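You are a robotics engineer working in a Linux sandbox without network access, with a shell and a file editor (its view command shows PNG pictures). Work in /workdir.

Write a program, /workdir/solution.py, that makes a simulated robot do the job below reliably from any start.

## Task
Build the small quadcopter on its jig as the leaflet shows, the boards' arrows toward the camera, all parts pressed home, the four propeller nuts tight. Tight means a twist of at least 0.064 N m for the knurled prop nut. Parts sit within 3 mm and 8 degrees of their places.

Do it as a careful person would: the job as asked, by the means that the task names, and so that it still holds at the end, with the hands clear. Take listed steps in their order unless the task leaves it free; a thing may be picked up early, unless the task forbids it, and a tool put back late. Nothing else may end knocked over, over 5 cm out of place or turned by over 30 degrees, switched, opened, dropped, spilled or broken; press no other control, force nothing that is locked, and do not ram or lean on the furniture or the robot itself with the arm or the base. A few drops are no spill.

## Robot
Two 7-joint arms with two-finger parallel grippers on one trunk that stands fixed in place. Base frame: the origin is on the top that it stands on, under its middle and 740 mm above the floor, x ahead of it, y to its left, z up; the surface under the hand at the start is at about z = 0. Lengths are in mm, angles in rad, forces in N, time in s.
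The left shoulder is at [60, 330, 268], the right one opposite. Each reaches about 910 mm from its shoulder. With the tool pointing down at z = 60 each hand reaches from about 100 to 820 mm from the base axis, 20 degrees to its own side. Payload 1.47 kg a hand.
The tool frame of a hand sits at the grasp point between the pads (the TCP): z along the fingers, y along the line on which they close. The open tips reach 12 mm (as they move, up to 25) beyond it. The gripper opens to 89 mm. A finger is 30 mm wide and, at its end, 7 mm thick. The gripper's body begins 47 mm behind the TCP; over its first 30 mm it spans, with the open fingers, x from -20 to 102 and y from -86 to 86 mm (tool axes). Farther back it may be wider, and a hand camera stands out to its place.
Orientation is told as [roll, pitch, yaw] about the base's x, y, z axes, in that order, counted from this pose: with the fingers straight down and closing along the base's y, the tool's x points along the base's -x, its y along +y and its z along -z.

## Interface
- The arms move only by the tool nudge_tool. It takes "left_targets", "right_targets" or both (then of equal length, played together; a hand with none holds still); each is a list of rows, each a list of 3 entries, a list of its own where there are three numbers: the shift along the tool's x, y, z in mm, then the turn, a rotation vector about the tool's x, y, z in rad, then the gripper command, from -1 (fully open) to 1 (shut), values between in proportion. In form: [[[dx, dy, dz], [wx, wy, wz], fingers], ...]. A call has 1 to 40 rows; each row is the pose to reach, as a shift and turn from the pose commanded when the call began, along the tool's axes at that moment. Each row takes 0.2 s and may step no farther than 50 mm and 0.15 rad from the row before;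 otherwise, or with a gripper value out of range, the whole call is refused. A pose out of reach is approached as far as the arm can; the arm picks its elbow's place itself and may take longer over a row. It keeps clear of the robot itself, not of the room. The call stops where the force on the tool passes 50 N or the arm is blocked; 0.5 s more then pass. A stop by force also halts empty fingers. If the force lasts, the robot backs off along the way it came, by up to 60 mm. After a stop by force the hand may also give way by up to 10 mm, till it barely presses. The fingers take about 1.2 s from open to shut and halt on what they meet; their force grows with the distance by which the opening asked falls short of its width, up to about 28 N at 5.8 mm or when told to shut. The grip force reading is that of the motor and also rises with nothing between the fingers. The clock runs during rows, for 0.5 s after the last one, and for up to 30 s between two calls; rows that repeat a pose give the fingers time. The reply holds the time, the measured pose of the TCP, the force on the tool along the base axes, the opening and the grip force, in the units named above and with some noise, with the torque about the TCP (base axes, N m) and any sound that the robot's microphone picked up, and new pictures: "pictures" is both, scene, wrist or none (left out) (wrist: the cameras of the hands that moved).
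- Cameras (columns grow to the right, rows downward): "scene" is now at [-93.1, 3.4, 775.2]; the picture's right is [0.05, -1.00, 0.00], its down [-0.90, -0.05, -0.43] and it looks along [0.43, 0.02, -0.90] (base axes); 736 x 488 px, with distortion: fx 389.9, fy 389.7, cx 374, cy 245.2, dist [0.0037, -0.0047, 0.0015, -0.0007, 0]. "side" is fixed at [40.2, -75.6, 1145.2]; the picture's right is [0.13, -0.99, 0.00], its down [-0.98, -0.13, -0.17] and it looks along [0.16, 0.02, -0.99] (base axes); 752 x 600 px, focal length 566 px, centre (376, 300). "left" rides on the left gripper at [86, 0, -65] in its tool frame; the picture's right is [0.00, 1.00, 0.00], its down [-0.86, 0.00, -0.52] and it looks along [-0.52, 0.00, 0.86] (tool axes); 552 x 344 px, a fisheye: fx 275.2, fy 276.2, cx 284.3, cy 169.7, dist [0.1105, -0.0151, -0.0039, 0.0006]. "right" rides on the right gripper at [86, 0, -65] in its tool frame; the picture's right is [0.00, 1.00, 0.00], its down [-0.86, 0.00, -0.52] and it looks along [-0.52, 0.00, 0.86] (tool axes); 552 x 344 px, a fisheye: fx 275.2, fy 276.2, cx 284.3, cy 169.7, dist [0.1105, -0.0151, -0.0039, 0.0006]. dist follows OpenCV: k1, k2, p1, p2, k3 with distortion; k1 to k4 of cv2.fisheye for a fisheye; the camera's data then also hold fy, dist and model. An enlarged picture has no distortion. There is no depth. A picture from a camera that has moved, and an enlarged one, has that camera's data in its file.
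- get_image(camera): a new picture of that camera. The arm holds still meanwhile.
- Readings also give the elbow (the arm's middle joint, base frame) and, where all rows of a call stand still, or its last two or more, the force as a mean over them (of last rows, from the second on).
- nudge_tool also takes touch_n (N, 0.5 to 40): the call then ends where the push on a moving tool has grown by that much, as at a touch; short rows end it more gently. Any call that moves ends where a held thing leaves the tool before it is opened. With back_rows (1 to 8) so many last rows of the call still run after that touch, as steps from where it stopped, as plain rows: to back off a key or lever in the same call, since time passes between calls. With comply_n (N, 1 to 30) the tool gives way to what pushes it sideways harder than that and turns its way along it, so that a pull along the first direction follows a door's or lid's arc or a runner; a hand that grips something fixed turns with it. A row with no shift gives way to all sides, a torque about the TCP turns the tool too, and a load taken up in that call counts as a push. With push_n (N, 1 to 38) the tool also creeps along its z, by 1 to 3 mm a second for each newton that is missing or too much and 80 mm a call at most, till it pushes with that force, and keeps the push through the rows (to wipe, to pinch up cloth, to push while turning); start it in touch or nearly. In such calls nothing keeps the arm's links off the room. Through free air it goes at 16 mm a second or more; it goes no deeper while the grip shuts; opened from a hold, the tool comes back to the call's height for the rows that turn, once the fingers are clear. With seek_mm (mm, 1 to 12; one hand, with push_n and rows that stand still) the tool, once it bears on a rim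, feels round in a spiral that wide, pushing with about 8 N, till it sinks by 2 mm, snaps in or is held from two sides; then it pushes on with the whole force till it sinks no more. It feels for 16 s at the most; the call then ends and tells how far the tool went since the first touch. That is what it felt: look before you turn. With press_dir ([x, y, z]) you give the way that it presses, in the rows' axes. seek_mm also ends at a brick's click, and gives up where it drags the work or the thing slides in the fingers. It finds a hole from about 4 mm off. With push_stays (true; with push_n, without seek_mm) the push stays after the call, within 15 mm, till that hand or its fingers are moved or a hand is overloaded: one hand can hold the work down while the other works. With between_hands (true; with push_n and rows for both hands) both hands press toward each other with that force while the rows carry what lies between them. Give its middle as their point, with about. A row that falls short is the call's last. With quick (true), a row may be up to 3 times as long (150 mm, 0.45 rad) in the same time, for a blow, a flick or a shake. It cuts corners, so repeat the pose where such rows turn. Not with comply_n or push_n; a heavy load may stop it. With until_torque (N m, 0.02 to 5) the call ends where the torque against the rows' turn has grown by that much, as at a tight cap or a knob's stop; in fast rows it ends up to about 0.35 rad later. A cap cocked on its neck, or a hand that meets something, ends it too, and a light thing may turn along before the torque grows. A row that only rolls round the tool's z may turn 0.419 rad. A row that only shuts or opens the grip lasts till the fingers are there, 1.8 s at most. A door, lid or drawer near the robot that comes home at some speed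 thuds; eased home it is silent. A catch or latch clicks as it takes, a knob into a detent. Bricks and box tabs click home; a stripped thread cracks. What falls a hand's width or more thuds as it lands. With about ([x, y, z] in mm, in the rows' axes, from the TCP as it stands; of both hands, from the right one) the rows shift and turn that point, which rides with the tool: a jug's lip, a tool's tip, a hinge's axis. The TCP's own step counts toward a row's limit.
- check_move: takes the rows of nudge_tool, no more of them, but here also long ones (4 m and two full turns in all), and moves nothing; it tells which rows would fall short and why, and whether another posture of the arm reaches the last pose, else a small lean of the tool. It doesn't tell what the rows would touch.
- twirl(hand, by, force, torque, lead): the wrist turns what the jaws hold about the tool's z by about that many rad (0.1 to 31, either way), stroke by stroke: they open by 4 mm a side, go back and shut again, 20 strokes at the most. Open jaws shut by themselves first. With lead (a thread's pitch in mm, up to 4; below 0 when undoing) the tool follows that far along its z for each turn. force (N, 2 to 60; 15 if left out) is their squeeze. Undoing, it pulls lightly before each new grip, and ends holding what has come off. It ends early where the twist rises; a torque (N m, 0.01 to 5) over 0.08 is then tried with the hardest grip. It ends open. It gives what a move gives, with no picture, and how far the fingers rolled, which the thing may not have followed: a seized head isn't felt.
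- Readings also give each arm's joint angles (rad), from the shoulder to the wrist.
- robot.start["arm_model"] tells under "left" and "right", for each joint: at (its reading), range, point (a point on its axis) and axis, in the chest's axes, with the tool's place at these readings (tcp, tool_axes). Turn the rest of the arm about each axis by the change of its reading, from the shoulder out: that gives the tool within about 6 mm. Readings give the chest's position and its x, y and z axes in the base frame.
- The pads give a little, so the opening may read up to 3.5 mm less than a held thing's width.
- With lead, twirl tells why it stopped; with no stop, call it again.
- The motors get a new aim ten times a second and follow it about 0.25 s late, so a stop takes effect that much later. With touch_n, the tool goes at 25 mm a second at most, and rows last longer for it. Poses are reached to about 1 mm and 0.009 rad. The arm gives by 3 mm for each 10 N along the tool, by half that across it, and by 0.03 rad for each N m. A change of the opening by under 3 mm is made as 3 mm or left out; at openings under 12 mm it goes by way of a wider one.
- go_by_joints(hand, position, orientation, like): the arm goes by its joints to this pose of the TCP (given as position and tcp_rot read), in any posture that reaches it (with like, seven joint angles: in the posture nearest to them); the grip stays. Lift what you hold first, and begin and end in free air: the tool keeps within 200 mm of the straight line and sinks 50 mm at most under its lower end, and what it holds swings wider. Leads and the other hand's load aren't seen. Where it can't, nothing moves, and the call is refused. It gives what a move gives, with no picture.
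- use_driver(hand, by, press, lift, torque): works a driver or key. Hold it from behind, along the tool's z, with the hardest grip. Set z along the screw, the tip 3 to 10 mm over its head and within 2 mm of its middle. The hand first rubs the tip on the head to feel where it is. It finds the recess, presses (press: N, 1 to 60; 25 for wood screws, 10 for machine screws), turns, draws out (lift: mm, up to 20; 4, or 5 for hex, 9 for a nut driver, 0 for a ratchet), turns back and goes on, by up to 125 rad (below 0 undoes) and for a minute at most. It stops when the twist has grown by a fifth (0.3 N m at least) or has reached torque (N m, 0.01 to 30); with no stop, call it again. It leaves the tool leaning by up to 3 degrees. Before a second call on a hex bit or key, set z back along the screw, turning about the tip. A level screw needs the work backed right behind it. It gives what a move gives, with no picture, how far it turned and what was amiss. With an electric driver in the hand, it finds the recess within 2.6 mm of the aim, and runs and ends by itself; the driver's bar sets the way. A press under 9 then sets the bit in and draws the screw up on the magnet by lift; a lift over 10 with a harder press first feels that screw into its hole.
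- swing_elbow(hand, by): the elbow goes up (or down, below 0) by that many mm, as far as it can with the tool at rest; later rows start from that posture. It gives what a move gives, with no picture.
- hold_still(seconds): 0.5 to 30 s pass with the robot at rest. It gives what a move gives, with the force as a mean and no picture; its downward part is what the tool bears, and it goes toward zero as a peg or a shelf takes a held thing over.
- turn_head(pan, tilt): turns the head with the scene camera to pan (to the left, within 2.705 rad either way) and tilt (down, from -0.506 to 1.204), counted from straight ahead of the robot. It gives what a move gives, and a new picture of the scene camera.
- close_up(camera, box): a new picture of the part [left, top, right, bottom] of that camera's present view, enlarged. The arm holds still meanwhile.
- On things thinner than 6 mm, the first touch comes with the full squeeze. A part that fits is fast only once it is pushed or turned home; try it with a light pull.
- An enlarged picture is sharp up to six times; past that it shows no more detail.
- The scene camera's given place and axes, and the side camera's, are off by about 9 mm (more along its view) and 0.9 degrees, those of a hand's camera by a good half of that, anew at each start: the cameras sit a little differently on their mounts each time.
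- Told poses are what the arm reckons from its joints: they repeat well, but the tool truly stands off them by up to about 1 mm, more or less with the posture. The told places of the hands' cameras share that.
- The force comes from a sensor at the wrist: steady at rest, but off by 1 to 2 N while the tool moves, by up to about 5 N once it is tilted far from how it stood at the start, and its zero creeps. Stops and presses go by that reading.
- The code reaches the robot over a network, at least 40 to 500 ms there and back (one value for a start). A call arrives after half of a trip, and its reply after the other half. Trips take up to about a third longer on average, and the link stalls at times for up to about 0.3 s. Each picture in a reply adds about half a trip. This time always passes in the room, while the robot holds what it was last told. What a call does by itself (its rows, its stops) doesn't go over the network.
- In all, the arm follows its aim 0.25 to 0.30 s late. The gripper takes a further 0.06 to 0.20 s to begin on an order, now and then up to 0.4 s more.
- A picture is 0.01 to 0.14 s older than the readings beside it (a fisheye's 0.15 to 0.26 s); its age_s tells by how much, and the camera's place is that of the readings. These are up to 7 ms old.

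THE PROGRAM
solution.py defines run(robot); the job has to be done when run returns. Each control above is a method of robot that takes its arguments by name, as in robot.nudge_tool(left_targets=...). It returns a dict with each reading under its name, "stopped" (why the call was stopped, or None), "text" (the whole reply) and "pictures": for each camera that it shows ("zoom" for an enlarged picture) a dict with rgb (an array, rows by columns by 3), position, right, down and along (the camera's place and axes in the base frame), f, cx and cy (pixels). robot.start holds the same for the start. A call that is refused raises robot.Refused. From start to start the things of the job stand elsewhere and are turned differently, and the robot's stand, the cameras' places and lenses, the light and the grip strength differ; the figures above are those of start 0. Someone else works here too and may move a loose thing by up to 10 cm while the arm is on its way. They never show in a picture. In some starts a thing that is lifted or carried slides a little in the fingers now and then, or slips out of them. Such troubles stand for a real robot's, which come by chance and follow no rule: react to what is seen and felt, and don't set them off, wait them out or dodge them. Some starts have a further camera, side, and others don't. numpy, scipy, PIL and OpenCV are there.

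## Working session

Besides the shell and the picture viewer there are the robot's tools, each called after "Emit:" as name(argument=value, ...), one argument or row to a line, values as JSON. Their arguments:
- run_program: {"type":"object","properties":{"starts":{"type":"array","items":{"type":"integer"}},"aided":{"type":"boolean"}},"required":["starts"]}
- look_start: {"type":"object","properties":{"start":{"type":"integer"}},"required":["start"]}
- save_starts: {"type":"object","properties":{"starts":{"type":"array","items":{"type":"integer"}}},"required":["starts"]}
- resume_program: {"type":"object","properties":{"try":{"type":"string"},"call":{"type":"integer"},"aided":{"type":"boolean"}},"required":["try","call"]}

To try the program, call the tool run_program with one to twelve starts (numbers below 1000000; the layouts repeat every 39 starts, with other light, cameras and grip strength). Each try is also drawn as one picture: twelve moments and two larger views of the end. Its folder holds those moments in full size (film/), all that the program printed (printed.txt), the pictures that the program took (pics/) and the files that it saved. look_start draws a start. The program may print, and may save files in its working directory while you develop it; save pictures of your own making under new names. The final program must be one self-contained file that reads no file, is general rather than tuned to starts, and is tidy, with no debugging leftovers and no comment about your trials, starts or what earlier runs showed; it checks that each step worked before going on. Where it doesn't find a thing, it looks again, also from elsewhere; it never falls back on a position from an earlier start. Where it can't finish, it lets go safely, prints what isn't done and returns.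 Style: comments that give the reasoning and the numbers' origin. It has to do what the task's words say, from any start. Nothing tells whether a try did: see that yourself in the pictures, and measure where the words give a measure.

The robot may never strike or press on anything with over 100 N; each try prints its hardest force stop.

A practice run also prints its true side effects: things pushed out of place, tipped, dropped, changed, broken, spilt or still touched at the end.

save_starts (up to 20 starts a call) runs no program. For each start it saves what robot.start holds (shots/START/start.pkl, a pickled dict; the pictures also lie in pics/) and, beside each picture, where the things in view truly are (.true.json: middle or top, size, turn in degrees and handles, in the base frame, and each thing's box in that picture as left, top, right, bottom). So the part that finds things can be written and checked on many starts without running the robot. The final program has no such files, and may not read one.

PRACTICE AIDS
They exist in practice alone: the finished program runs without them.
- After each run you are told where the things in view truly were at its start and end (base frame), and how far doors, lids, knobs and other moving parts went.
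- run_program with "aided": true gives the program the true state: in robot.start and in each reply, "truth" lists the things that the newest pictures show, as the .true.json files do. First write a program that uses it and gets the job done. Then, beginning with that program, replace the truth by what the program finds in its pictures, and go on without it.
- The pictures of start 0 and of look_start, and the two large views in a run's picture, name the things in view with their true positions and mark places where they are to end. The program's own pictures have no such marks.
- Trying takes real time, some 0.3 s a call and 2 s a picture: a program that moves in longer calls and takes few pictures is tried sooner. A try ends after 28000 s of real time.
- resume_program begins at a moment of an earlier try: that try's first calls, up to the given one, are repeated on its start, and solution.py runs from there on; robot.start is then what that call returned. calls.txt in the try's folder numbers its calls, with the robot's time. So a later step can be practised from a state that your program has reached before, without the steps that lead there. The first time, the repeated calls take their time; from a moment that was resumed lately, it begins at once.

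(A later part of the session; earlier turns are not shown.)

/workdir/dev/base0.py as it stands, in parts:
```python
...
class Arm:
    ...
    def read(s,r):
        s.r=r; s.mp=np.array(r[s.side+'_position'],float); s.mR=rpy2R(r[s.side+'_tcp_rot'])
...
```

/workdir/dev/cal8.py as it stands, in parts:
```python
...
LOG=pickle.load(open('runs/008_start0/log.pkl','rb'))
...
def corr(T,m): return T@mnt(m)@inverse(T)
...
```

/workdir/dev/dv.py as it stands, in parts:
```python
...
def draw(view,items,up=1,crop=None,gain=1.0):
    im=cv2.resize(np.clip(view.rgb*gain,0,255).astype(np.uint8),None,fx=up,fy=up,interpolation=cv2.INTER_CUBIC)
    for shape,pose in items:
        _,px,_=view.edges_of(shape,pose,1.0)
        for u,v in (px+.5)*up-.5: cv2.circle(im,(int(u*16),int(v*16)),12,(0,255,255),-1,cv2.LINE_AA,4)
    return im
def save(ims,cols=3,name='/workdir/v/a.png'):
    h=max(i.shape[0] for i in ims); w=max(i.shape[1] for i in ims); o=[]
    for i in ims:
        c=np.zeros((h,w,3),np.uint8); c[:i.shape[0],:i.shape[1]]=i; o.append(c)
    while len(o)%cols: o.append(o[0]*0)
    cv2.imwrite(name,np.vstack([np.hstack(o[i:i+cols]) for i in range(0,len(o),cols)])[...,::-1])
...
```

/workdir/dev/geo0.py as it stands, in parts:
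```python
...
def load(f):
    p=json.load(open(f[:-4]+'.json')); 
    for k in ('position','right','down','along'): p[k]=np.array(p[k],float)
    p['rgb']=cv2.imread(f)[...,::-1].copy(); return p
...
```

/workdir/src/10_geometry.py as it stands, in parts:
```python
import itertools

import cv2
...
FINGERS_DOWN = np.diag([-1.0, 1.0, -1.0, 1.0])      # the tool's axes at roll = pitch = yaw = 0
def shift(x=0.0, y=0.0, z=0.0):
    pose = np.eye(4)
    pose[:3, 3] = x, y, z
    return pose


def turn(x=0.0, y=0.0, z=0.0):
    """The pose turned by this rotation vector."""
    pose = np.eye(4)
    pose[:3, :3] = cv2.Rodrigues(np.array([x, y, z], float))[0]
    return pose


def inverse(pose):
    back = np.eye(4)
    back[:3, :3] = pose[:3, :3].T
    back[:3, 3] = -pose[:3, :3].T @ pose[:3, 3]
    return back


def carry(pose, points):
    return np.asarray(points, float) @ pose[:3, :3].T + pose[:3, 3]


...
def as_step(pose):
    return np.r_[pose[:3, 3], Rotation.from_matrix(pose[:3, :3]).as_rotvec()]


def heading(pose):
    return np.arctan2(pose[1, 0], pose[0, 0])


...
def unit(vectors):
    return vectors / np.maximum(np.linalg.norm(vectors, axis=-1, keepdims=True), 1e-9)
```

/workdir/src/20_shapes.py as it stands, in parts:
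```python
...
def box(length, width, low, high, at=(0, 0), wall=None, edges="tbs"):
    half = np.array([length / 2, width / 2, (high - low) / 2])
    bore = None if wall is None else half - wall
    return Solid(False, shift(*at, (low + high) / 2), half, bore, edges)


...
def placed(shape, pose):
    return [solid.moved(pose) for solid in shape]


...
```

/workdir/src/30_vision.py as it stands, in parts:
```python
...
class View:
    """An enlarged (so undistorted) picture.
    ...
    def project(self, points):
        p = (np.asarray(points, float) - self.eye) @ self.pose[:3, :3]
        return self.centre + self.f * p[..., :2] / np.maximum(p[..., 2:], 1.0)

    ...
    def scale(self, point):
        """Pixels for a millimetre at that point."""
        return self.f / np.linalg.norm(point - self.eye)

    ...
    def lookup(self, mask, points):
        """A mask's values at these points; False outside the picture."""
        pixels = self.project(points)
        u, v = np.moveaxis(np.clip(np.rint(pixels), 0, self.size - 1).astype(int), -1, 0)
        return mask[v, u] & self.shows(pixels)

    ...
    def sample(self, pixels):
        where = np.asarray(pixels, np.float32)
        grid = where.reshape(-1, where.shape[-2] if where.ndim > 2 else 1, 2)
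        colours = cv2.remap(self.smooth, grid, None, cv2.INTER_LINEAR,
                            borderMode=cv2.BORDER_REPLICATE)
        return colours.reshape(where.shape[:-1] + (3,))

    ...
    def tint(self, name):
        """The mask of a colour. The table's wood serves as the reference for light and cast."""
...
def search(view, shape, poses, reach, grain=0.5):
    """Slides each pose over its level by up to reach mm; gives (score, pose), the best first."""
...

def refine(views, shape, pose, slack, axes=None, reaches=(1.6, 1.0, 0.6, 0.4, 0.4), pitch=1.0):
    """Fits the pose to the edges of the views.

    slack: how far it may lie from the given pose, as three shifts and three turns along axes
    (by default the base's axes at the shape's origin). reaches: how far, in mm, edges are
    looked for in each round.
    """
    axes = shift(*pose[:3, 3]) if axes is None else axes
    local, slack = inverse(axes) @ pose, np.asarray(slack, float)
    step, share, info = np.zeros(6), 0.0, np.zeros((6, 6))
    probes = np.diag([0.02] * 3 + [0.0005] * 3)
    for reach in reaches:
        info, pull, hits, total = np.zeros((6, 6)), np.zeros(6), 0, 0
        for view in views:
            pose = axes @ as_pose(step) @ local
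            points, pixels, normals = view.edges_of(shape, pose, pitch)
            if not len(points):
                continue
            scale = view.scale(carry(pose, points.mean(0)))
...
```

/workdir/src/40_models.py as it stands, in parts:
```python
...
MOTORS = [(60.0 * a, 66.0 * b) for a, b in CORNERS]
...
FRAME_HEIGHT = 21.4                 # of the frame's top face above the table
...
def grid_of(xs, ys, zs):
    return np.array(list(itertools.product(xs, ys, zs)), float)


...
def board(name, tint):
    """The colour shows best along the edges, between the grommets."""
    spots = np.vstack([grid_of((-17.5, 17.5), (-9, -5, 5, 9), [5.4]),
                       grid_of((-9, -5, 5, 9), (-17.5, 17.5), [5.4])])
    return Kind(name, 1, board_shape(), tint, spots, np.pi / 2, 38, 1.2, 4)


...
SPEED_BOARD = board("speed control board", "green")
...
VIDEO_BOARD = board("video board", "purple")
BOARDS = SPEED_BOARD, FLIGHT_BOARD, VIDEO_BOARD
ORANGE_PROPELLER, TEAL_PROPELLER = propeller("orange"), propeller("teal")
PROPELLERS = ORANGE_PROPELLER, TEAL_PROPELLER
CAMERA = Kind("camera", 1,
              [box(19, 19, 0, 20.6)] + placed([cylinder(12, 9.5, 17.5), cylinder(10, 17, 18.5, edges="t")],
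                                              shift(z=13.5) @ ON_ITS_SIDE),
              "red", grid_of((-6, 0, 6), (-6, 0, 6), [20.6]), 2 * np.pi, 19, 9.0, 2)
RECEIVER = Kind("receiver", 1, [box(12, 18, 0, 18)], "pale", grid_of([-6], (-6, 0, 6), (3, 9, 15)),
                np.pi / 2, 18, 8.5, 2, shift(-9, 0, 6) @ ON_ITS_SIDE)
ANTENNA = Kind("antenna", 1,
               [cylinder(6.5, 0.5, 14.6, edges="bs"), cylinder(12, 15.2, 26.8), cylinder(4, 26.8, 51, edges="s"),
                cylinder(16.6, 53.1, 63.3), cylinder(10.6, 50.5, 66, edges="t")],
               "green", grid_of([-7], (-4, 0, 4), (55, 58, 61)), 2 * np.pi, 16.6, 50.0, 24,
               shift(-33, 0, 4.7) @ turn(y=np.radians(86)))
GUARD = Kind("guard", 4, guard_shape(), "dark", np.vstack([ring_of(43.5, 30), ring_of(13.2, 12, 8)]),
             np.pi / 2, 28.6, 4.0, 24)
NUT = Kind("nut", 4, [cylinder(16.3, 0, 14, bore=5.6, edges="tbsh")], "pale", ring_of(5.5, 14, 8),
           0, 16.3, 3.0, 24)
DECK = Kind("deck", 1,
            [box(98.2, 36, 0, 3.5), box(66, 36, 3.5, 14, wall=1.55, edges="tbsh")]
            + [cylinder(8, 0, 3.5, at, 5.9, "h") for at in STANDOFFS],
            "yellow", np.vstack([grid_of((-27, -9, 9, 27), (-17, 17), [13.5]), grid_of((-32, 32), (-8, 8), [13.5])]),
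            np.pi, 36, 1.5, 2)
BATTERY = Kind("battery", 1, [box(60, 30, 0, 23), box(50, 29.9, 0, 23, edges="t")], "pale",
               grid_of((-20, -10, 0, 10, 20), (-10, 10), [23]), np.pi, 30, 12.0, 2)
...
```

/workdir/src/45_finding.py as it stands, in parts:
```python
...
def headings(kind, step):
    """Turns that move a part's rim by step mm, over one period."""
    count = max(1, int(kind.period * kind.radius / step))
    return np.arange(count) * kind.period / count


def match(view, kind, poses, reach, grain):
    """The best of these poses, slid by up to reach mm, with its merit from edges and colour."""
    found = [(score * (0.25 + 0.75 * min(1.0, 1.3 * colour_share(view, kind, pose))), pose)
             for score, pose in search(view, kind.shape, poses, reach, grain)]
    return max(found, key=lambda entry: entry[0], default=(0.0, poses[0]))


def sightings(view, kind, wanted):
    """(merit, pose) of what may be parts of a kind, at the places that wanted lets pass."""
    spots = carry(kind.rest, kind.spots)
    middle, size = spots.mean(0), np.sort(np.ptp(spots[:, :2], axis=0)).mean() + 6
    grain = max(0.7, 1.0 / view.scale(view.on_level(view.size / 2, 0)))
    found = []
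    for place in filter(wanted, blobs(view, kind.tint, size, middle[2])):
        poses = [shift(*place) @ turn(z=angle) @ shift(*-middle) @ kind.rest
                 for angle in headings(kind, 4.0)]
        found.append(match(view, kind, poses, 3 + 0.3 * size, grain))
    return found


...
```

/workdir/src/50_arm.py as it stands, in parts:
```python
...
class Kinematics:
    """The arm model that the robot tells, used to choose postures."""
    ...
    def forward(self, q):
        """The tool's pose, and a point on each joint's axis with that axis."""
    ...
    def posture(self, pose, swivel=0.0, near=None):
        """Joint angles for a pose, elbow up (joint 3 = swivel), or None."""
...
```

View /workdir/v/a.png

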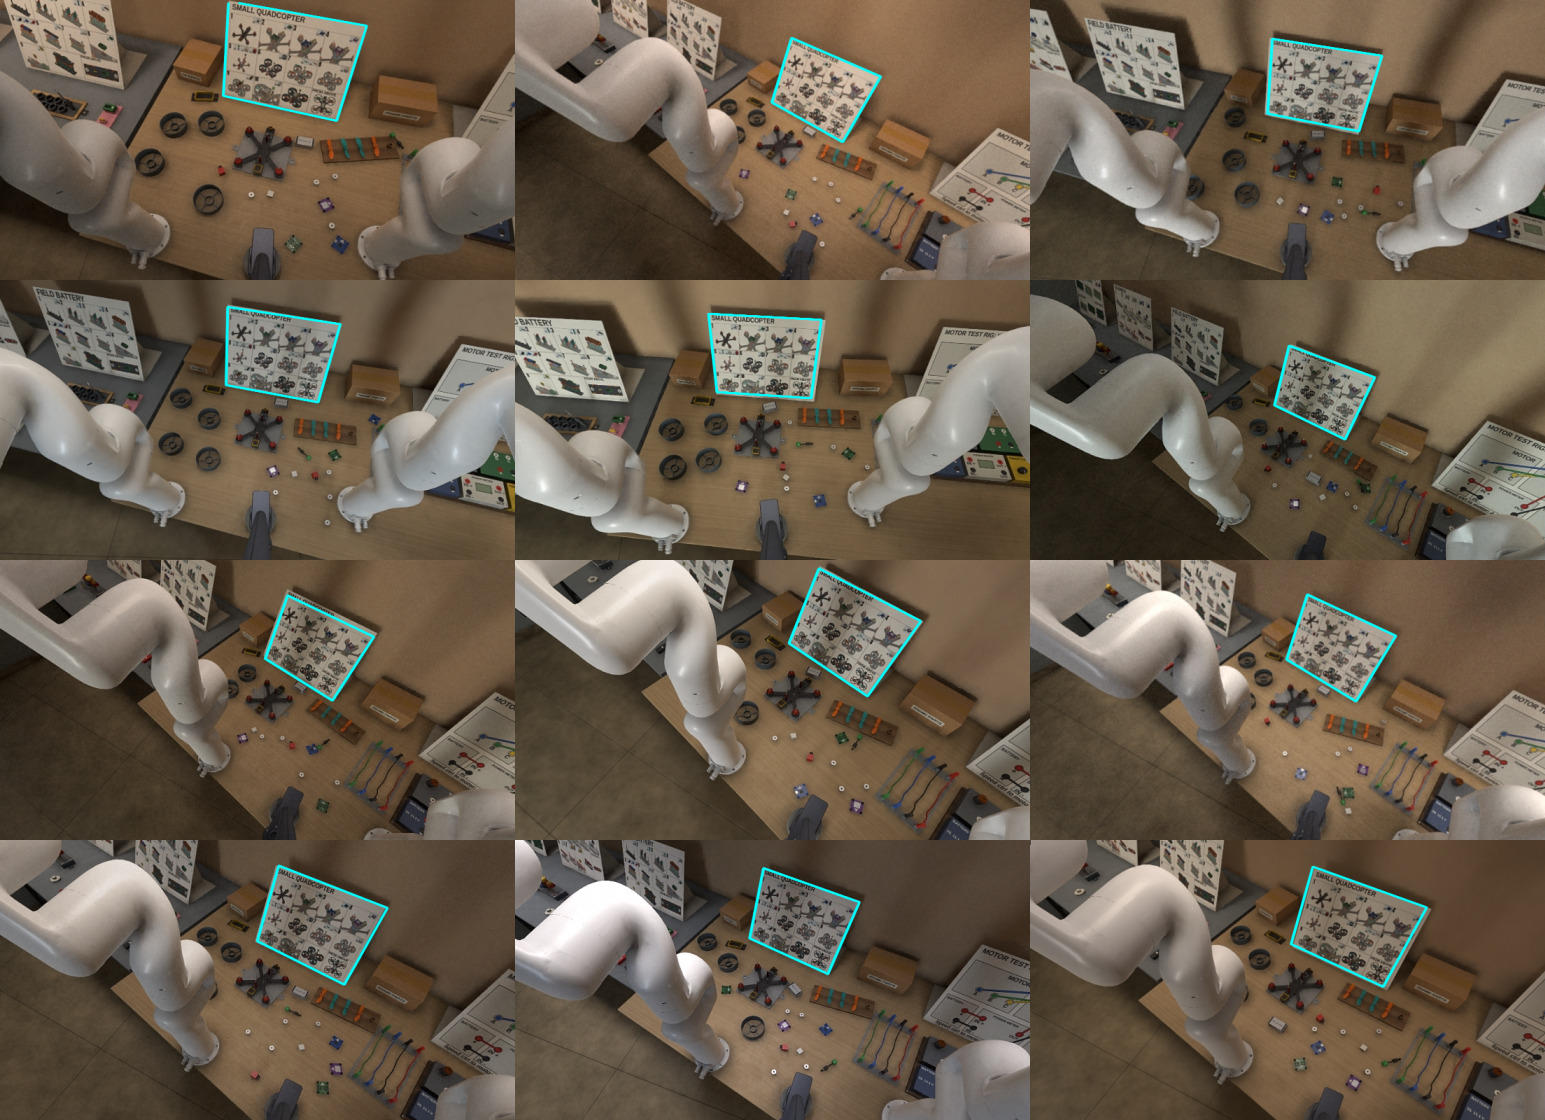

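```bash
cd /workdir && cat runs/009_start0/printed.txt | cut -c1-330; cat > dev/kin2.py <<'EOF'
exec(open('/workdir/dev/dv.py').read())
import time
d=pickle.load(open('shots/0/start.pkl','rb'))
K=Kinematics(d['arm_model']['right'],np.array(d['chest position'])); print(K.limits.T,K.points,K.axes)
az=np.radians(60); B=shift(*K.base)@turn(z=az)
def pose(r,z,ln,yaw): return B@shift(r,0,z)@turn(z=yaw)@turn(y=ln)@turn(z=np.pi)@FINGERS_DOWN
for r,z,ln in ((260,30,0),(185,30,0),(185,150,0),(160,30,0),(130,30,.2),(130,130,.2),(95,30,.35),(700,30,0),(760,150,0),(800,30,0),(800,150,0)):
    t=time.time(); q=K.posture(pose(r,z,ln,.15)); 
    if q is None: print(r,z,ln,None); continue
    T,P,A=K.forward(q); print(r,z,ln,q,carry(inverse(B),P)[[1,3,5]][:,::2].ravel(),round(time.time()-t,3))
EOF
python3 dev/kin2.py
```

```text
0 0.15 0 True [ 1.05 -0.62  0.    2.83 -0.    0.94 -0.15] [ 1.04 -0.62  0.    2.83 -0.    0.94 -0.15] : row 2 (row 2: the arm would meet the robot's body; short by 125.0 mm and 0.0 rad; no clear posture reaches the last pose from here) 2.0
0 0.15 0.2 True [ 1.07 -0.43  0.    2.66 -0.03  1.11 -0.11] [ 1.04 -0.43  0.03  2.66 -0.02  1.1  -0.12] : row 2 (row 2: joint 4 at its end (1 is at the shoulder); short by 70.0 mm and 0.0 rad; no clear posture reaches the last pose from here) 0.8
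0 0.15 0.35 True [ 1.08 -0.29  0.    2.54 -0.04  1.24 -0.1 ] [ 1.03 -0.29  0.04  2.54 -0.03  1.23 -0.11] : row 2 (row 2: the arm would meet the robot's body; short by 29.0 mm and 0.0 rad; no clear posture reaches the last pose from here) 0.8
0 0.15 0.5 True [ 1.09 -0.15  0.    2.42 -0.05  1.36 -0.08] [ 1.03 -0.14  0.06  2.42 -0.05  1.36 -0.09] : row 2 (row 2: the arm would meet the robot's body; short by 28.0 mm and 0.0 rad; no clear posture reaches the last pose from here) 0.9
0 0.78 0 True [ 1.05 -0.62  0.    2.83 -0.    0.94 -0.78] [ 1.04 -0.62  0.01  2.83  0.01  0.94 -0.79] : row 2 (row 2: the arm would meet the robot's body; short by 126.0 mm and 0.0 rad; no clear posture reaches the last pose from here) 1.6
0 0.78 0.2 True [ 1.14 -0.47  0.    2.7  -0.14  1.07 -0.61] [ 1.12 -0.47  0.02  2.7  -0.13  1.07 -0.62] : row 2 (row 2: joint 4 at its end (1 is at the shoulder); short by 84.0 mm and 0.0 rad; no clear posture reaches the last pose from here) 0.9
0 0.78 0.35 True [ 1.21 -0.35  0.    2.61 -0.22  1.18 -0.51] [ 1.18 -0.35  0.02  2.61 -0.21  1.18 -0.52] : row 2 (row 2: joint 4 at its end (1 is at the shoulder); short by 42.0 mm and 0.0 rad; no clear posture reaches the last pose from here) 1.1
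0 0.78 0.5 True [ 1.26 -0.23  0.    2.51 -0.27  1.3  -0.43] [ 1.18 -0.23  0.08  2.51 -0.26  1.29 -0.45] : row 2 (row 2: the arm would meet the robot's body; short by 42.0 mm and 0.0 rad; no clear posture reaches the last pose from here) 0.9
0 1.57 0 True [ 1.05 -0.62  0.    2.83 -0.    0.94 -1.57] [ 1.05 -0.62 -0.    2.82  0.    0.94 -1.57] : row 2 (row 2: the arm would meet the robot's body; short by 126.0 mm and 0.0 rad; no clear posture reaches the last pose from here) 1.6
noik 1 0.15 0 (np.float64(-0.03662481010002683), array([ 1.6753905 , -0.0678167 , -0.6       ,  2.34333801,  3.09095481,
       -0.85304115,  3.05375417]))
noik 1 0.15 0.2 (np.float64(-0.028805945066890715), array([ 0.79616859,  0.13068115,  0.3       ,  2.19086192,  3.07340875,
       -1.02603603,  3.08313595]))
1 0.15 0.35 True [ 1.6   0.3  -0.6   2.08 -3.04 -1.16  2.87] [ 1.6   0.3  -0.6   2.08 -3.03 -1.16  2.86] : row 2 (row 2: the arm would meet the robot's body; short by 29.0 mm and 0.0 rad; no clear posture reaches the last pose from here) 1.6
1 0.15 0.5 True [ 0.62  0.44  0.6   1.99  2.91 -1.3  -2.98] [ 0.55  0.47  0.7   1.99  2.87 -1.31 -2.93] : row 2 (row 2: the arm would meet the robot's body; short by 28.0 mm and 0.0 rad; no clear posture reaches the last pose from here) 1.5
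noik 1 0.78 0 (np.float64(-0.03781454880773705), array([ 1.6730491 , -0.06553791, -0.6       ,  2.34122801,  3.09214455,
       -0.85476697,  2.4207548 ]))
1 0.78 0.2 True [ 0.61  0.1   0.6   2.24  2.94 -1.    2.66] [ 0.75  0.1   0.46  2.23  2.95 -1.    2.64] : row 2 (row 2: the arm would meet the robot's body; short by 43.0 mm and 0.0 rad; no clear posture reaches the last pose from here) 1.6
1 0.78 0.35 True [ 0.72  0.23  0.6   2.16  2.81 -1.12  2.83] [ 0.72  0.23  0.59  2.16  2.81 -1.12  2.83] : row 2 (row 2: the arm would meet the robot's body; short by 42.0 mm and 0.0 rad; no clear posture reaches the last pose from here) 0.7
1 0.78 0.5 True [ 1.04  0.33  0.3   2.08  2.8  -1.22  2.86] [ 1.03  0.33  0.31  2.08  2.8  -1.23  2.86] : row 2 (row 2: the arm would meet the robot's body; short by 42.0 mm and 0.0 rad; no clear posture reaches the last pose from here) 0.7
noik 1 1.57 0 (np.float64(-0.03826953808871281), array([ 1.67282541, -0.06515186, -0.6       ,  2.34090039,  3.09259954,
       -0.85486675,  1.63030869]))
[[-3.05 -2.02 -3.05 -0.05 -3.05 -1.66 -3.05]
 [ 3.05  2.06  3.05  3.16  3.05  3.11  3.05]] [[  60.  -330.   268. ]
 [  60.  -330.   268. ]
 [  31.6 -488.1  513.1]
 [  74.6 -465.3  532.8]
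 [ 356.6 -257.6  557.5]
 [ 356.6 -257.6  557.5]
 [ 413.6 -207.3  460.5]] [[ 0.    0.    1.  ]
 [-0.98  0.18  0.  ]
 [-0.1  -0.54  0.84]
 [-0.57  0.72  0.4 ]
 [ 0.74  0.66 -0.13]
 [-0.66  0.75 -0.  ]
 [ 0.   -0.   -1.  ]]
260 30 0 [ 1.05 -0.24  0.    2.99 -0.    0.39 -0.15] [  0.   268.   -17.27 565.23 183.59 277.25] 0.003
185 30 0 [ 1.05 -0.62  0.    3.25 -0.    0.51 -0.15] [   0.    268.   -126.26  537.63  108.66  276.7 ] 0.003
185 150 0 [ 1.05 -1.11  0.    3.04 -0.    1.21 -0.15] [   0.    268.   -238.63  446.04  109.    396.79] 0.004
160 30 0 [ 1.05 -0.86  0.    3.34 -0.    0.66 -0.15] [   0.    268.   -187.99  498.87   83.96  276.8 ] 0.004
130 30 0.2 [ 1.08 -0.74  0.    3.26 -0.03  0.82 -0.09] [   0.    268.   -158.22  520.16  104.08  286.91] 0.004
130 130 0.2 [ 1.09 -1.13  0.    3.08 -0.02  1.39 -0.1 ] [   0.    268.   -242.72  440.16  104.05  386.89] 0.004
95 30 0.35 [ 1.11 -0.72  0.    3.25 -0.04  0.96 -0.06] [   0.    268.   -152.69  523.41  106.88  287.54] 0.003
700 30 0 [ 1.05  1.08  0.    0.96 -0.    1.11 -0.15] [  0.   268.   282.81 361.05 623.65 276.78] 0.003
760 150 0 None
800 30 0 None
800 150 0 None
```

```bash
cd /workdir && python3 - <<'EOF'
import re
p='src/10_geometry.py'; s=open(p).read()
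s=s.replace("import itertools\n","import functools\nimport itertools\n")
open(p,'w').write(s)

p='src/30_vision.py'; s=open(p).read()
s=s.replace('''def refine(views, shape, pose, slack, axes=None, reaches=(1.6, 1.0, 0.6, 0.4, 0.4), pitch=1.0):''',
'''def refine(views, shape, pose, slack, axes=None, start=None, reaches=(1.6, 1.0, 0.6, 0.4, 0.4), pitch=1.0):''')
s=s.replace('''    (by default the base's axes at the shape's origin). reaches: how far, in mm, edges are
    looked for in each round.''','''    (by default the base's axes at the shape's origin). start: a better first guess.
    reaches: how far, in mm, edges are looked for in each round.''')
s=s.replace('''    step, share, info = np.zeros(6), 0.0, np.zeros((6, 6))
''','''    step = np.zeros(6) if start is None else as_step(inverse(axes) @ start @ inverse(local))
''')
open(p,'w').write(s)

p='src/40_models.py'; s=open(p).read()
s=s.rstrip('\n')+'''

LEAFLET = placed([box(414, 295, -3, 0, (0, 147.5), edges="t")], turn(z=np.pi / 2) @ turn(x=np.pi / 3))


class Seat:
    """Where a part belongs on the frame.

    guide: the height of the pins, shaft or pocket that lead it there.
    ways: into how many equal turns about its z it fits there alike.
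    """

    def __init__(self, kind, at, height, guide, ways, angle=0.0):
        self.kind, self.entry = kind, guide - height
        self.poses = [shift(*at, height) @ turn(z=angle + i * 2 * np.pi / ways) for i in range(ways)]
        self.name = f"{kind.name} at x {at[0]:.0f}, y {at[1]:.0f} of the frame"


# The leaflet's steps in their order. It shows the guards' spokes along the diagonals, the blades
# across the frame, and teal propellers front left and rear right.
SEATS = ([Seat(kind, (0, 0), 2.4 + 9 * i, 33, 1) for i, kind in enumerate(BOARDS)]
         + [Seat(RECEIVER, (-60, 0), 0, 7, 2), Seat(CAMERA, (66, 0), 0, 7, 1),
            Seat(ANTENNA, (-88, 0), 0, 14, 24)]
         + [Seat(GUARD, at, 0, 16, 4, np.pi / 4) for at in MOTORS]
         + [Seat(TEAL_PROPELLER if x * y > 0 else ORANGE_PROPELLER, (x, y), 16, 34, 2, np.pi / 2)
            for x, y in MOTORS]
         + [Seat(NUT, at, 25, 34, 24) for at in MOTORS]
         + [Seat(DECK, (0, 0), 36.2, 44, 2), Seat(BATTERY, (0, 0), 39.7, 50.2, 2)])


class Part:
    """One part, at a pose. oriented: its arrow or LED has been seen, if it has one."""

    def __init__(self, kind, pose):
        self.kind, self.pose, self.oriented = kind, pose, False

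    def centre(self):
        return carry(self.pose, self.kind.middle)

    def shape(self):
        return placed(self.kind.shape, self.pose)

    def cloud(self):
        return carry(self.pose, self.kind.cloud)


'''
open(p,'w').write(s)
EOF
cat >> src/45_finding.py <<'EOF'



def find_leaflet(view, frame):
    """The leaflet's pose. It stands about 200 mm behind the frame and faces it."""
    poses = [frame @ shift(-200, 0, -FRAME_HEIGHT) @ turn(z=angle) for angle in np.radians(np.arange(-20, 21))]
    found = search(view, LEAFLET, poses, 100, 2.0 * max(1.0, 0.5 / view.scale(poses[0][:3, 3])))
    return found[0][1] if found and found[0][0] > 0.3 else poses[20]


def arrow_turn(view, pose):
    """(clearness, turn) that brings a board's x along its white arrow.

    The arrow's slanted sides, from (7.5, +-5) to (16.5, 0), are the only slanted edges on a board.
    """
    share = np.linspace(0.15, 0.8, 8)[:, None]
    sides = [(1 - share) * [7.5, 5 * s, 5.4] + share * [16.5, 0, 5.4] for s in (1, -1)]
    scores = []
    for i in range(4):
        steps = []
        for s, side in zip((1, -1), sides):
            outward = 0.8 * unit(np.array([5, 9 * s, 0]))
            inside, outside = (view.sample(view.project(carry(pose @ turn(z=i * np.pi / 2), side + k * outward)))
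                               for k in (-1, 1))
            steps.append(np.median(np.log((inside + 10) / (outside + 10)).max(1)))
        scores.append(min(steps))
    return max(scores) - max(0.0, sorted(scores)[-2]), turn(z=np.argmax(scores) * np.pi / 2)


def led_turn(view, pose):
    """(clearness, pose) of a lying receiver, turned so that its z leaves the face with the LED."""
    middle = shift(*RECEIVER.middle)
    best = 0.0, pose
    for i in range(4):
        turned = pose @ middle @ turn(x=i * np.pi / 2) @ inverse(middle)
        if unit(view.eye - turned[:3, 3]) @ turned[:3, 2] > 0.2:
            colours = view.sample(view.project(carry(turned, grid_of(range(-4, 5), range(-7, 8), [18.3]))))
            green = np.log((colours[:, 1] + 5) / (colours[:, ::2].mean(1) + 5))
            best = max(best, (np.sort(green)[-5] - np.median(green), turned), key=lambda entry: entry[0])
    return best


def along_blades(view, kind, pose):
    """A propeller's pose, turned to where its colour lies round the hub."""
    angles = np.radians(np.arange(-30, 31))
    radii = np.r_[-34:-11, 12:35]
    points = np.stack([np.outer(np.cos(angles), radii), np.outer(np.sin(angles), radii),
                       np.full((len(angles), len(radii)), 4.5)], -1)
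    weight = view.lookup(view.tint(kind.tint), carry(pose, points)).sum(1)
    return pose @ turn(z=weight @ angles / max(1, weight.sum()))


EOF
cat > /tmp/t.py <<'EOF'
exec(open('/workdir/dev/cal8.py').read().split("if __name__")[0])
M=pickle.load(open('dev/m8.pkl','rb')); ims=[]
K={'video':(VIDEO_BOARD,[180,-185]),'speed':(SPEED_BOARD,[58,-86]),'receiver':(RECEIVER,[205,-15]),'prop':(TEAL_PROPELLER,[381,-303]),'nut':(NUT,[273,-215]),'antenna':(ANTENNA,[417,-432]),'battery':(BATTERY,[391,-121]),'camera':(CAMERA,[274,144]),'guard':(GUARD,[288,374]),'deck':(DECK,[573,241])}
import time
for l in LOG:
    if l[0] not in K: continue
    k,c=K[l[0]]; v=View(l[3],corr(l[2],M[l[1]])); t=time.time()
    mid=carry(k.rest,k.middle)*[1,1,0]
    m,P=match(v,k,[shift(*c)@turn(z=a)@shift(*-mid)@k.rest for a in headings(k,2.5)],8,.5)
    f=refine([v],k.shape,P,(2,2,.3,.003,.003,.1 if k.period else .001)); P=f.pose; x=''
    if k in BOARDS: c_,T=arrow_turn(v,P); P=P@T; x=round(c_,2)
    if k is RECEIVER: c_,P=led_turn(v,P); x=(round(c_,2),P[:3,2])
    if k in PROPELLERS: P=along_blades(v,k,P); P=along_blades(v,k,P)
    print(l[0],round(m,2),round(f.share,2),carry(P,k.middle),round(heading(P)*57.3,1),x,round(time.time()-t,2))
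    ims.append(cv2.resize(draw(v,[(k.shape,P)]),None,fx=.45,fy=.45,interpolation=cv2.INTER_AREA))
save(ims,7)
EOF
python3 /tmp/t.py
```

```text
video 0.85 0.98 [ 180.1  -183.17    4.55] 117.4 0.0 0.18
video 0.83 0.98 [ 179.86 -183.6     4.1 ] -62.7 0.36 0.12
speed 0.65 0.85 [ 57.69 -84.98   4.57] 138.6 0.0 0.13
speed 0.65 0.7 [ 59.28 -85.62   4.67] -134.7 0.08 0.14
receiver 0.87 0.99 [205.63 -14.01   5.79] -20.0 (np.float32(0.27), array([-0.25, -0.97,  0.  ])) 0.09
receiver 0.81 0.85 [204.6  -14.37   5.84] 87.6 (np.float32(0.02), array([0.24, 0.97, 0.  ])) 0.08
receiver 0.89 0.95 [204.62 -13.74   6.44] 145.5 (np.float32(0.02), array([ 0.97, -0.24, -0.  ])) 0.08
nut 0.82 0.84 [ 273.27 -214.36    6.99] 0.0  0.08
antenna 0.35 0.44 [ 424.08 -425.05    6.94] 38.8  0.27
prop 0.98 1.0 [ 380.59 -302.39   19.86] 9.0  0.13
prop 0.77 0.8 [ 380.76 -302.24   19.69] 14.2  0.1
battery 0.88 0.8 [ 391.79 -120.8    11.03] 81.5  0.16
battery 0.87 0.86 [ 391.32 -120.34   12.07] 81.6  0.14
camera 0.94 1.0 [273.91 144.11  10.66] 23.3  0.17
camera 0.79 0.95 [274.06 144.09  10.39] 23.1  0.18
camera 0.76 1.0 [274.   144.29  10.29] 23.4  0.14
guard 0.67 0.93 [288.   374.12  15.68] 86.6  0.31
deck 0.94 0.99 [573.11 241.11   5.64] 91.9  0.42
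deck 0.94 0.97 [572.54 241.13   6.69] 91.8  0.42
```

View /workdir/v/a.png

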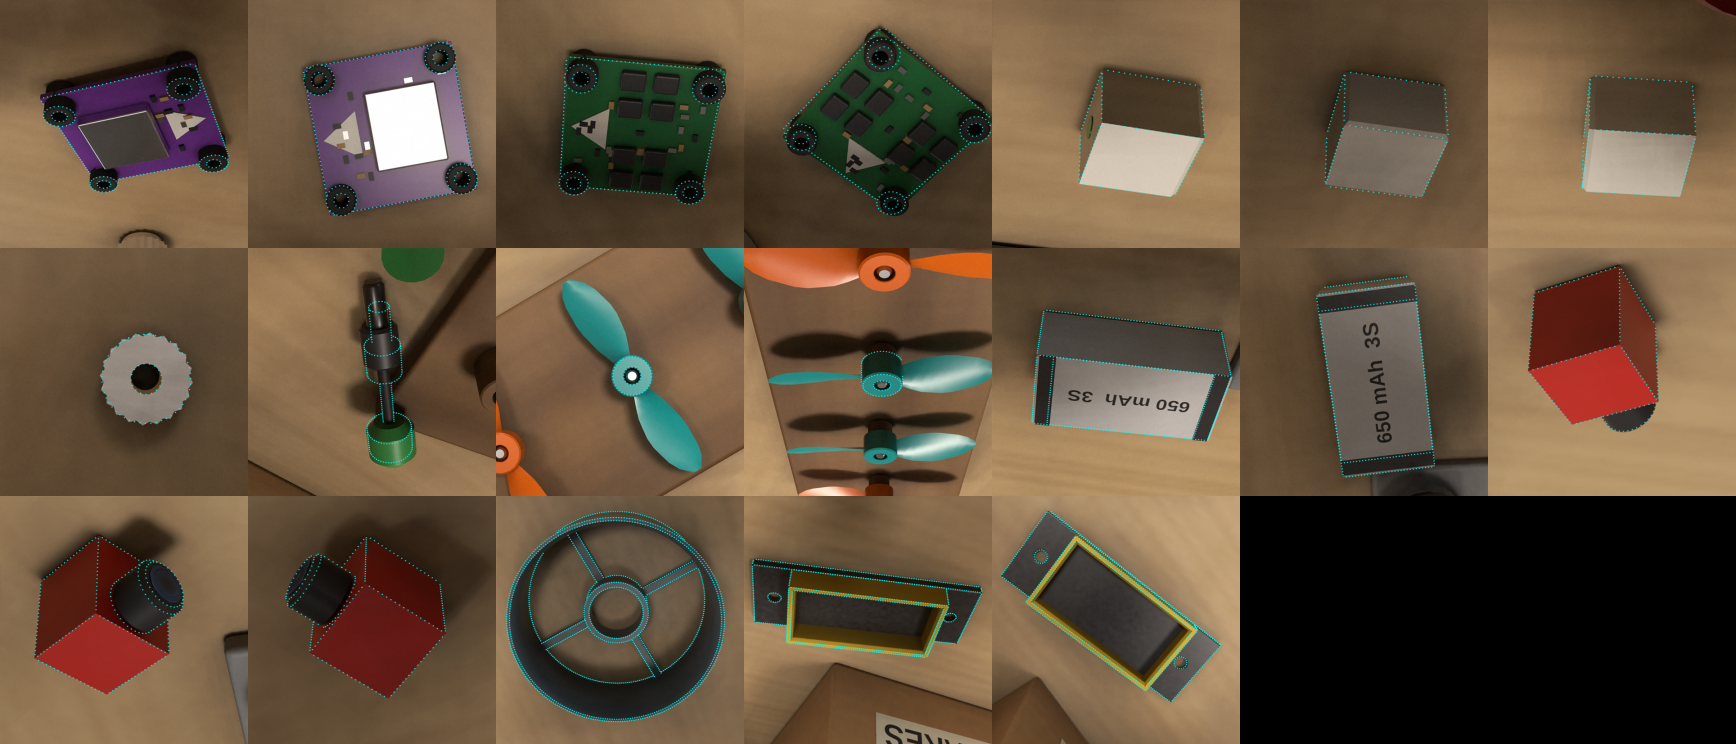

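```bash
cd /workdir && python3 - <<'EOF'
p='src/45_finding.py'; s=open(p).read()
a=s.index('def arrow_turn'); b=s.index('def led_turn')
s=s[:a]+'''def arrow_turn(view, pose):
    """(clearness, turn) that brings a board's x along its white arrow.

    The arrow spans from (7.5, +-5) to (16.5, 0). Each row and column of the pattern sums to
    nothing, so only slanted edges score, and chips and glare do not.
    """
    spots = grid_of(np.arange(8, 17, 0.5), np.arange(-6, 6.1, 0.5), [5.4])
    pattern = 1.0 * (np.abs(spots[:, 1]) < (16.5 - spots[:, 0]) * 5 / 9).reshape(18, -1)
    pattern -= pattern.mean(0)
    pattern -= pattern.mean(1)[:, None]
    colours = np.array([view.sample(view.project(carry(pose @ turn(z=i * np.pi / 2), spots))) for i in range(4)])
    light = np.log(colours.min(2) + 10)
    light = np.maximum(light, np.median(light))                # dark chips count as plain board
    scores = light @ pattern.ravel() / np.sum(pattern ** 2)
    return scores.max() - max(0.0, np.sort(scores)[-2]), turn(z=scores.argmax() * np.pi / 2)


'''+s[b:]
a=s.index('def sightings')
s=s[:a]+'''def swivelled(kind, pose, angles):
    """The pose turned about the vertical through the part's middle."""
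    middle = shift(*carry(pose, kind.middle))
    return [middle @ turn(z=angle) @ inverse(middle) @ pose for angle in angles]


def locate(view, kind, poses, reach):
    """(merit, pose) of a part that lies within reach of one of these poses, in two rounds."""
    pose = match(view, kind, poses, reach, 0.6)[1]
    angles = np.arange(-4, 5) * 0.5 / kind.radius if kind.period else [0]
    return match(view, kind, swivelled(kind, pose, angles), 2.0, 0.3)


'''+s[a:]
open(p,'w').write(s)
EOF
sed -i 's/m,P=match(v,k,\(.*\),8,.5)/m,P=locate(v,k,\1,8)/' /tmp/t.py; python3 /tmp/t.py
```

```text
video 0.85 0.98 [ 180.1  -183.17    4.55] -62.7 0.23 0.21
video 0.84 0.97 [ 179.88 -183.61    4.03] -62.7 0.03 0.2
speed 0.87 0.98 [ 57.85 -85.09   4.54] 137.8 0.19 0.19
speed 0.85 0.97 [ 58.35 -85.59   4.4 ] 137.8 0.02 0.2
receiver 0.88 0.99 [205.62 -14.01   5.79] -20.4 (np.float32(0.27), array([-0.25, -0.97,  0.  ])) 0.14
receiver 0.77 0.82 [204.69 -13.65   6.09] 87.7 (np.float32(0.02), array([0.24, 0.97, 0.  ])) 0.15
receiver 0.84 0.95 [204.61 -13.74   6.44] 145.8 (np.float32(0.02), array([ 0.97, -0.24, -0.  ])) 0.14
nut 0.69 0.84 [ 273.27 -214.36    6.99] 0.0  0.12
antenna 0.31 0.38 [ 425.74 -424.15    7.18] 39.8  0.37
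prop 0.98 1.0 [ 380.59 -302.39   19.86] 9.0  0.19
prop 0.79 0.8 [ 380.76 -302.23   19.68] 14.2  0.19
battery 0.84 0.81 [ 391.85 -120.83   10.96] 81.5  0.27
battery 0.83 0.93 [ 391.38 -119.97   11.74] 81.6  0.26
camera 0.94 1.0 [273.91 144.11  10.66] 23.3  0.24
camera 0.86 0.94 [274.06 144.09  10.39] 23.1  0.24
camera 0.8 1.0 [273.99 144.29  10.29] 23.4  0.24
guard 0.63 0.92 [288.08 374.21  15.51] 86.1  0.48
deck 0.78 0.99 [573.11 241.11   5.64] 91.9  0.59
deck 0.92 0.97 [572.54 241.13   6.69] 91.8  0.57
```

```bash
cd /workdir && cat > /tmp/t2.py <<'EOF'
src=open('/tmp/t.py').read().replace("ims.append(cv2","0 and ims.append(cv2").replace("if k in BOARDS: c_,T=arrow_turn(v,P); P=P@T; x=round(c_,2)","if k in BOARDS: c_,T=arrow_turn(v,P); P=P@T; g=grid_of(np.arange(-20,20,.1),np.arange(-20,20,.1),[5.4]); im=v.sample(v.project(carry(P,g)).reshape(400,400,2)); im=np.clip(im*1.3,0,255).astype(np.uint8); cv2.polylines(im,[np.array([[150,275],[250,275],[200,365]])],True,(255,0,0)); ims.append(im)").replace("if l[0] not in K","if l[0] not in ('video','speed')").replace('save(ims,7)','save(ims,4)')
exec(src)
EOF
python3 /tmp/t2.py
```

```text
video 0.85 0.98 [ 180.1  -183.17    4.55] -62.7  0.31
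video 0.84 0.97 [ 179.88 -183.61    4.03] -62.7  0.3
speed 0.87 0.98 [ 57.85 -85.09   4.54] 137.8  0.24
speed 0.85 0.97 [ 58.35 -85.59   4.4 ] 137.8  0.18
```

View /workdir/v/a.png

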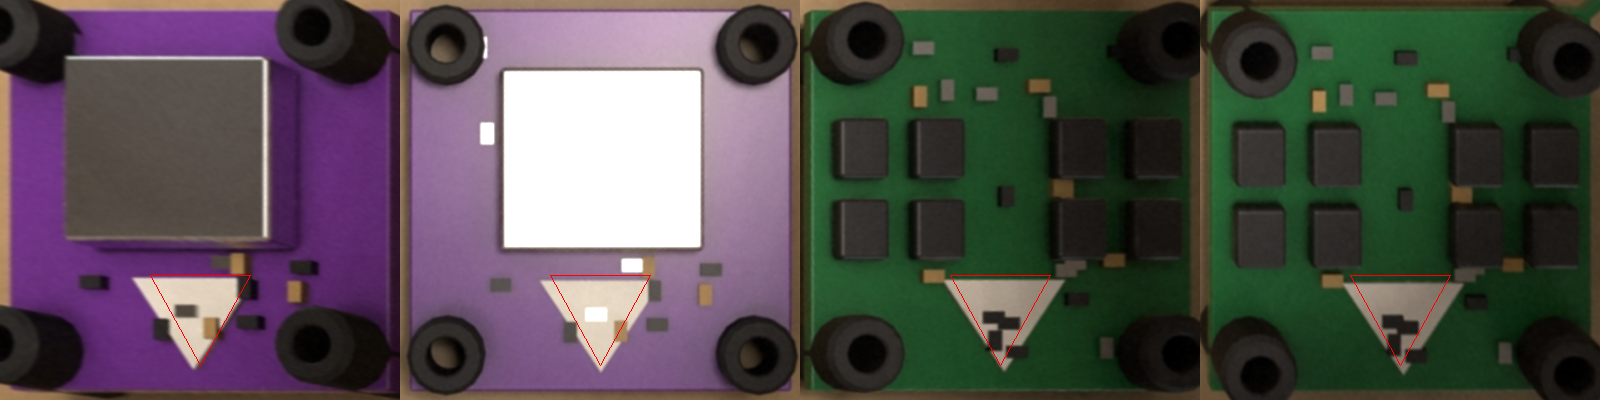

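```bash
cd /workdir && python3 - <<'EOF'
p='src/45_finding.py'; s=open(p).read()
s=s.replace("from (7.5, +-5) to (16.5, 0)","from (8, +-6) to (17, 0)")
s=s.replace("grid_of(np.arange(8, 17, 0.5), np.arange(-6, 6.1, 0.5), [5.4])","grid_of(np.arange(8.5, 17.1, 0.5), np.arange(-6, 6.1, 0.5), [5.8])")
s=s.replace("(16.5 - spots[:, 0]) * 5 / 9","(17 - spots[:, 0]) * 6 / 9")
open(p,'w').write(s)
EOF
python3 /tmp/t.py | head -4; grep -A12 '"things"' shots/0/pics/000_scene.true.json | head -40; python3 -c "
import json;d=json.load(open('shots/0/pics/000_scene.true.json'));print(d.keys());print(d['things'][0])"; cat runs/008_start0/calls.txt | head -20; cat runs/008_start0/printed.txt | tail -22
```

```text
video 0.85 0.98 [ 180.1  -183.17    4.55] -62.7 0.68 0.18
video 0.84 0.97 [ 179.88 -183.61    4.03] -62.7 0.21 0.16
speed 0.87 0.98 [ 57.85 -85.09   4.54] 137.8 0.8 0.15
speed 0.85 0.97 [ 58.35 -85.59   4.4 ] 137.8 0.61 0.16
{"time_s": 0.0, "things": [{"name": "speed control board", "centre": [58.0, -86.0, 5.0], "size": [38.0, 38.0, 9.0], "yaw": -132.0, "tilt": 0, "foot_top_z": [0.0, 9.0], "box": [406, 335, 433, 362]}, {"name": "flight control board", "centre": [64.0, -219.0, 5.0], "size": [38.0, 38.0, 9.0], "yaw": 56.0, "tilt": 0, "foot_top_z": [0.0, 9.0], "box": [473, 336, 499, 363]}, {"name": "video board", "centre": [180.0, -185.0, 5.0], "size": [38.0, 38.0, 9.0], "yaw": 27.0, "tilt": 0, "foot_top_z": [0.0, 9.0], "box": [453, 281, 478, 304]}, {"name": "orange propeller", "centre": [368.0, -204.0, 20.0], "size": [76.0, 15.0, 9.0], "yaw": 7.0, "tilt": 0, "foot_top_z": [15.0, 24.0], "box": [468, 199, 477, 227]}, {"name": "teal propeller", "centre": [381.0, -303.0, 20.0], "size": [76.0, 15.0, 9.0], "yaw": 7.0, "tilt": 0, "foot_top_z": [15.0, 24.0], "box": [509, 196, 521, 225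]}, {"name": "orange propeller", "centre": [387.0, -353.0, 20.0], "size": [76.0, 15.0, 9.0], "yaw": 7.0, "tilt": 0, "foot_top_z": [15.0, 24.0], "box": [532, 195, 541, 223]}, {"name": "teal propeller", "centre": [374.0, -254.0, 20.0], "size": [76.0, 15.0, 9.0], "yaw": 7.0, "tilt": 0, "foot_top_z": [15.0, 24.0], "box": [488, 197, 499, 226]}, {"name": "camera", "centre": [274.0, 144.0, 11.0], "size": [19.0, 28.0, 21.0], "yaw": 113.0, "tilt": 0, "foot_top_z": [0.0, 21.0], "box": [311, 236, 322, 252]}, {"name": "receiver", "centre": [205.0, -15.0, 6.0], "size": [18.0, 12.0, 18.0], "yaw": -14.0, "tilt": 90, "foot_top_z": [0.0, 12.0], "box": [381, 271, 391, 283]}, {"name": "battery deck", "centre": [573.0, 241.0, 7.0], "size": [36.0, 98.0, 14.0], "yaw": 2.0, "tilt": 0, "foot_top_z": [0.0, 14.0], "box": [273, 130, 313, 146]}, {"name": "small battery", "centre": [391.0, -121.0, 12.0], "size": [30.0, 60.0, 23.0], "yaw": 172.0, "tilt": 0, "foot_top_z": [0.0, 23.0], "box": [421, 194, 449, 214]}, {"name": "antenna", "centre": [417.0, -432.0, 12.0], "size": [17.0, 17.0, 66.0], "yaw": -65.0, "tilt": 74, "foot_top_z": [-9.0, 33.0], "box": [556, 188, 577, 213]}, {"name": "propeller guard", "centre": [174.0, 170.0, 15.0], "size": [88.0, 85.0, 30.0], "yaw": -81.0, "tilt": 0, "foot_top_z": [0.0, 30.0], "box": [275, 263, 320, 307]}, {"name": "knurled prop nut", "centre": [197.0, 43.0, 7.0], "size": [17.0, 16.0, 14.0], "yaw": -115.0, "tilt": 0, "foot_top_z": [0.0, 14.0], "box": [355, 275, 363, 284]}, {"name": "propeller guard", "centre": [288.0, 374.0, 15.0], "size": [88.0, 85.0, 30.0], "yaw": 131.0, "tilt": 0, "foot_top_z": [0.0, 30.0], "box": [191, 212, 236, 253]}, {"name": "knurled prop nut", "centre": [273.0, -215.0, 7.0], "size": [17.0, 16.0, 14.0], "yaw": -170.0, "tilt": 0, "foot_top_z":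 [0.0, 14.0], "box": [474, 249, 483, 258]}]}
dict_keys(['time_s', 'things'])
{'name': 'speed control board', 'centre': [58.0, -86.0, 5.0], 'size': [38.0, 38.0, 9.0], 'yaw': -132.0, 'tilt': 0, 'foot_top_z': [0.0, 9.0], 'box': [406, 335, 433, 362]}
1 5.3 s go_by_joints
2 7.2 s go_by_joints
3 7.4 s close_up
4 13.6 s go_by_joints
5 13.8 s close_up
6 18.2 s go_by_joints
7 18.4 s close_up
8 21.1 s go_by_joints
9 21.3 s close_up
10 26.2 s go_by_joints
11 26.4 s close_up
12 31.6 s go_by_joints
13 31.8 s close_up
14 33.7 s go_by_joints
15 34.8 s nudge_tool
16 35.0 s close_up
17 36.3 s nudge_tool
18 40.9 s go_by_joints
19 42.2 s nudge_tool
20 42.4 s close_up
right_elbow: [-41.0, -500.1, 491.1]
right joints allow a turn about the tool's z of: [0.349, -5.585]
chest position: [0.0, -0.0, 268.0]
chest axes: [[1.0, 0.0, 0.0], [0.0, 1.0, 0.0], [0.0, 0.0, 1.0]]
head pan, tilt: [0.052, 1.122]
stopped in row 11 (right hand): the force on the tool changed by as much as was asked; the commanded pose now lies on the row's line, as far along as the tool got
frame [ 0.03  0.   -0.03 -0.   -0.    0.    0.  ] 164.5 [3.5 0.  1.9]
frame [ 0.09 -0.   -0.09  0.    0.   -0.    0.  ] 3.1 [1.7 0.  1.5]
frame [ 0.06  0.   -0.05  0.   -0.01  0.    0.01] 4.6 [2.5 0.  1.4]
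frame [ 0.04 -0.   -0.04  0.    0.   -0.01 -0.  ] 3.0 [1.7 0.  2. ]
frame [ 0.08 -0.   -0.09 -0.    0.02  0.01 -0.02] 5.0 [2.9 0.  1.5]
frame [-0.06  0.01  0.06 -0.01 -0.01  0.    0.  ] 5.4 [3.6 0.  2.3]
camera [ 0.05 -0.13 -0.02 -0.04  0.07  0.16 -0.07] 5.5 [3.7 0.8 1.6]
camera [ 0.01 -0.1  -0.03 -0.03 -0.07  0.12  0.08] 5.3 [5.1 1.9 1.8]
camera [ 0.02 -0.06 -0.02 -0.03 -0.01  0.09  0.01] 3.0 [2.4 1.2 1.8]
skip guard -0.5 -0.3 [-0.63303197 -1.27423362  0.          3.19598267  0.30377799  1.10840839
  1.88669078]
guard [-0.04 -0.03  0.04 -0.02  0.02  0.04 -0.02] 4.9 [4.7 1.4 2.6]
skip guard -2 0.5 [ 0.42787959 -0.9833321   0.          3.11625662 -0.57350274  1.08341286
  1.86299411]
deck [ 0.05 -0.06 -0.04 -0.02  0.06  0.08 -0.05] 2.6 [1.8 1.3 1.9]
deck [ 0.04 -0.02 -0.05 -0.02  0.02  0.04 -0.01] 2.8 [2.7 1.2 1.9]
```

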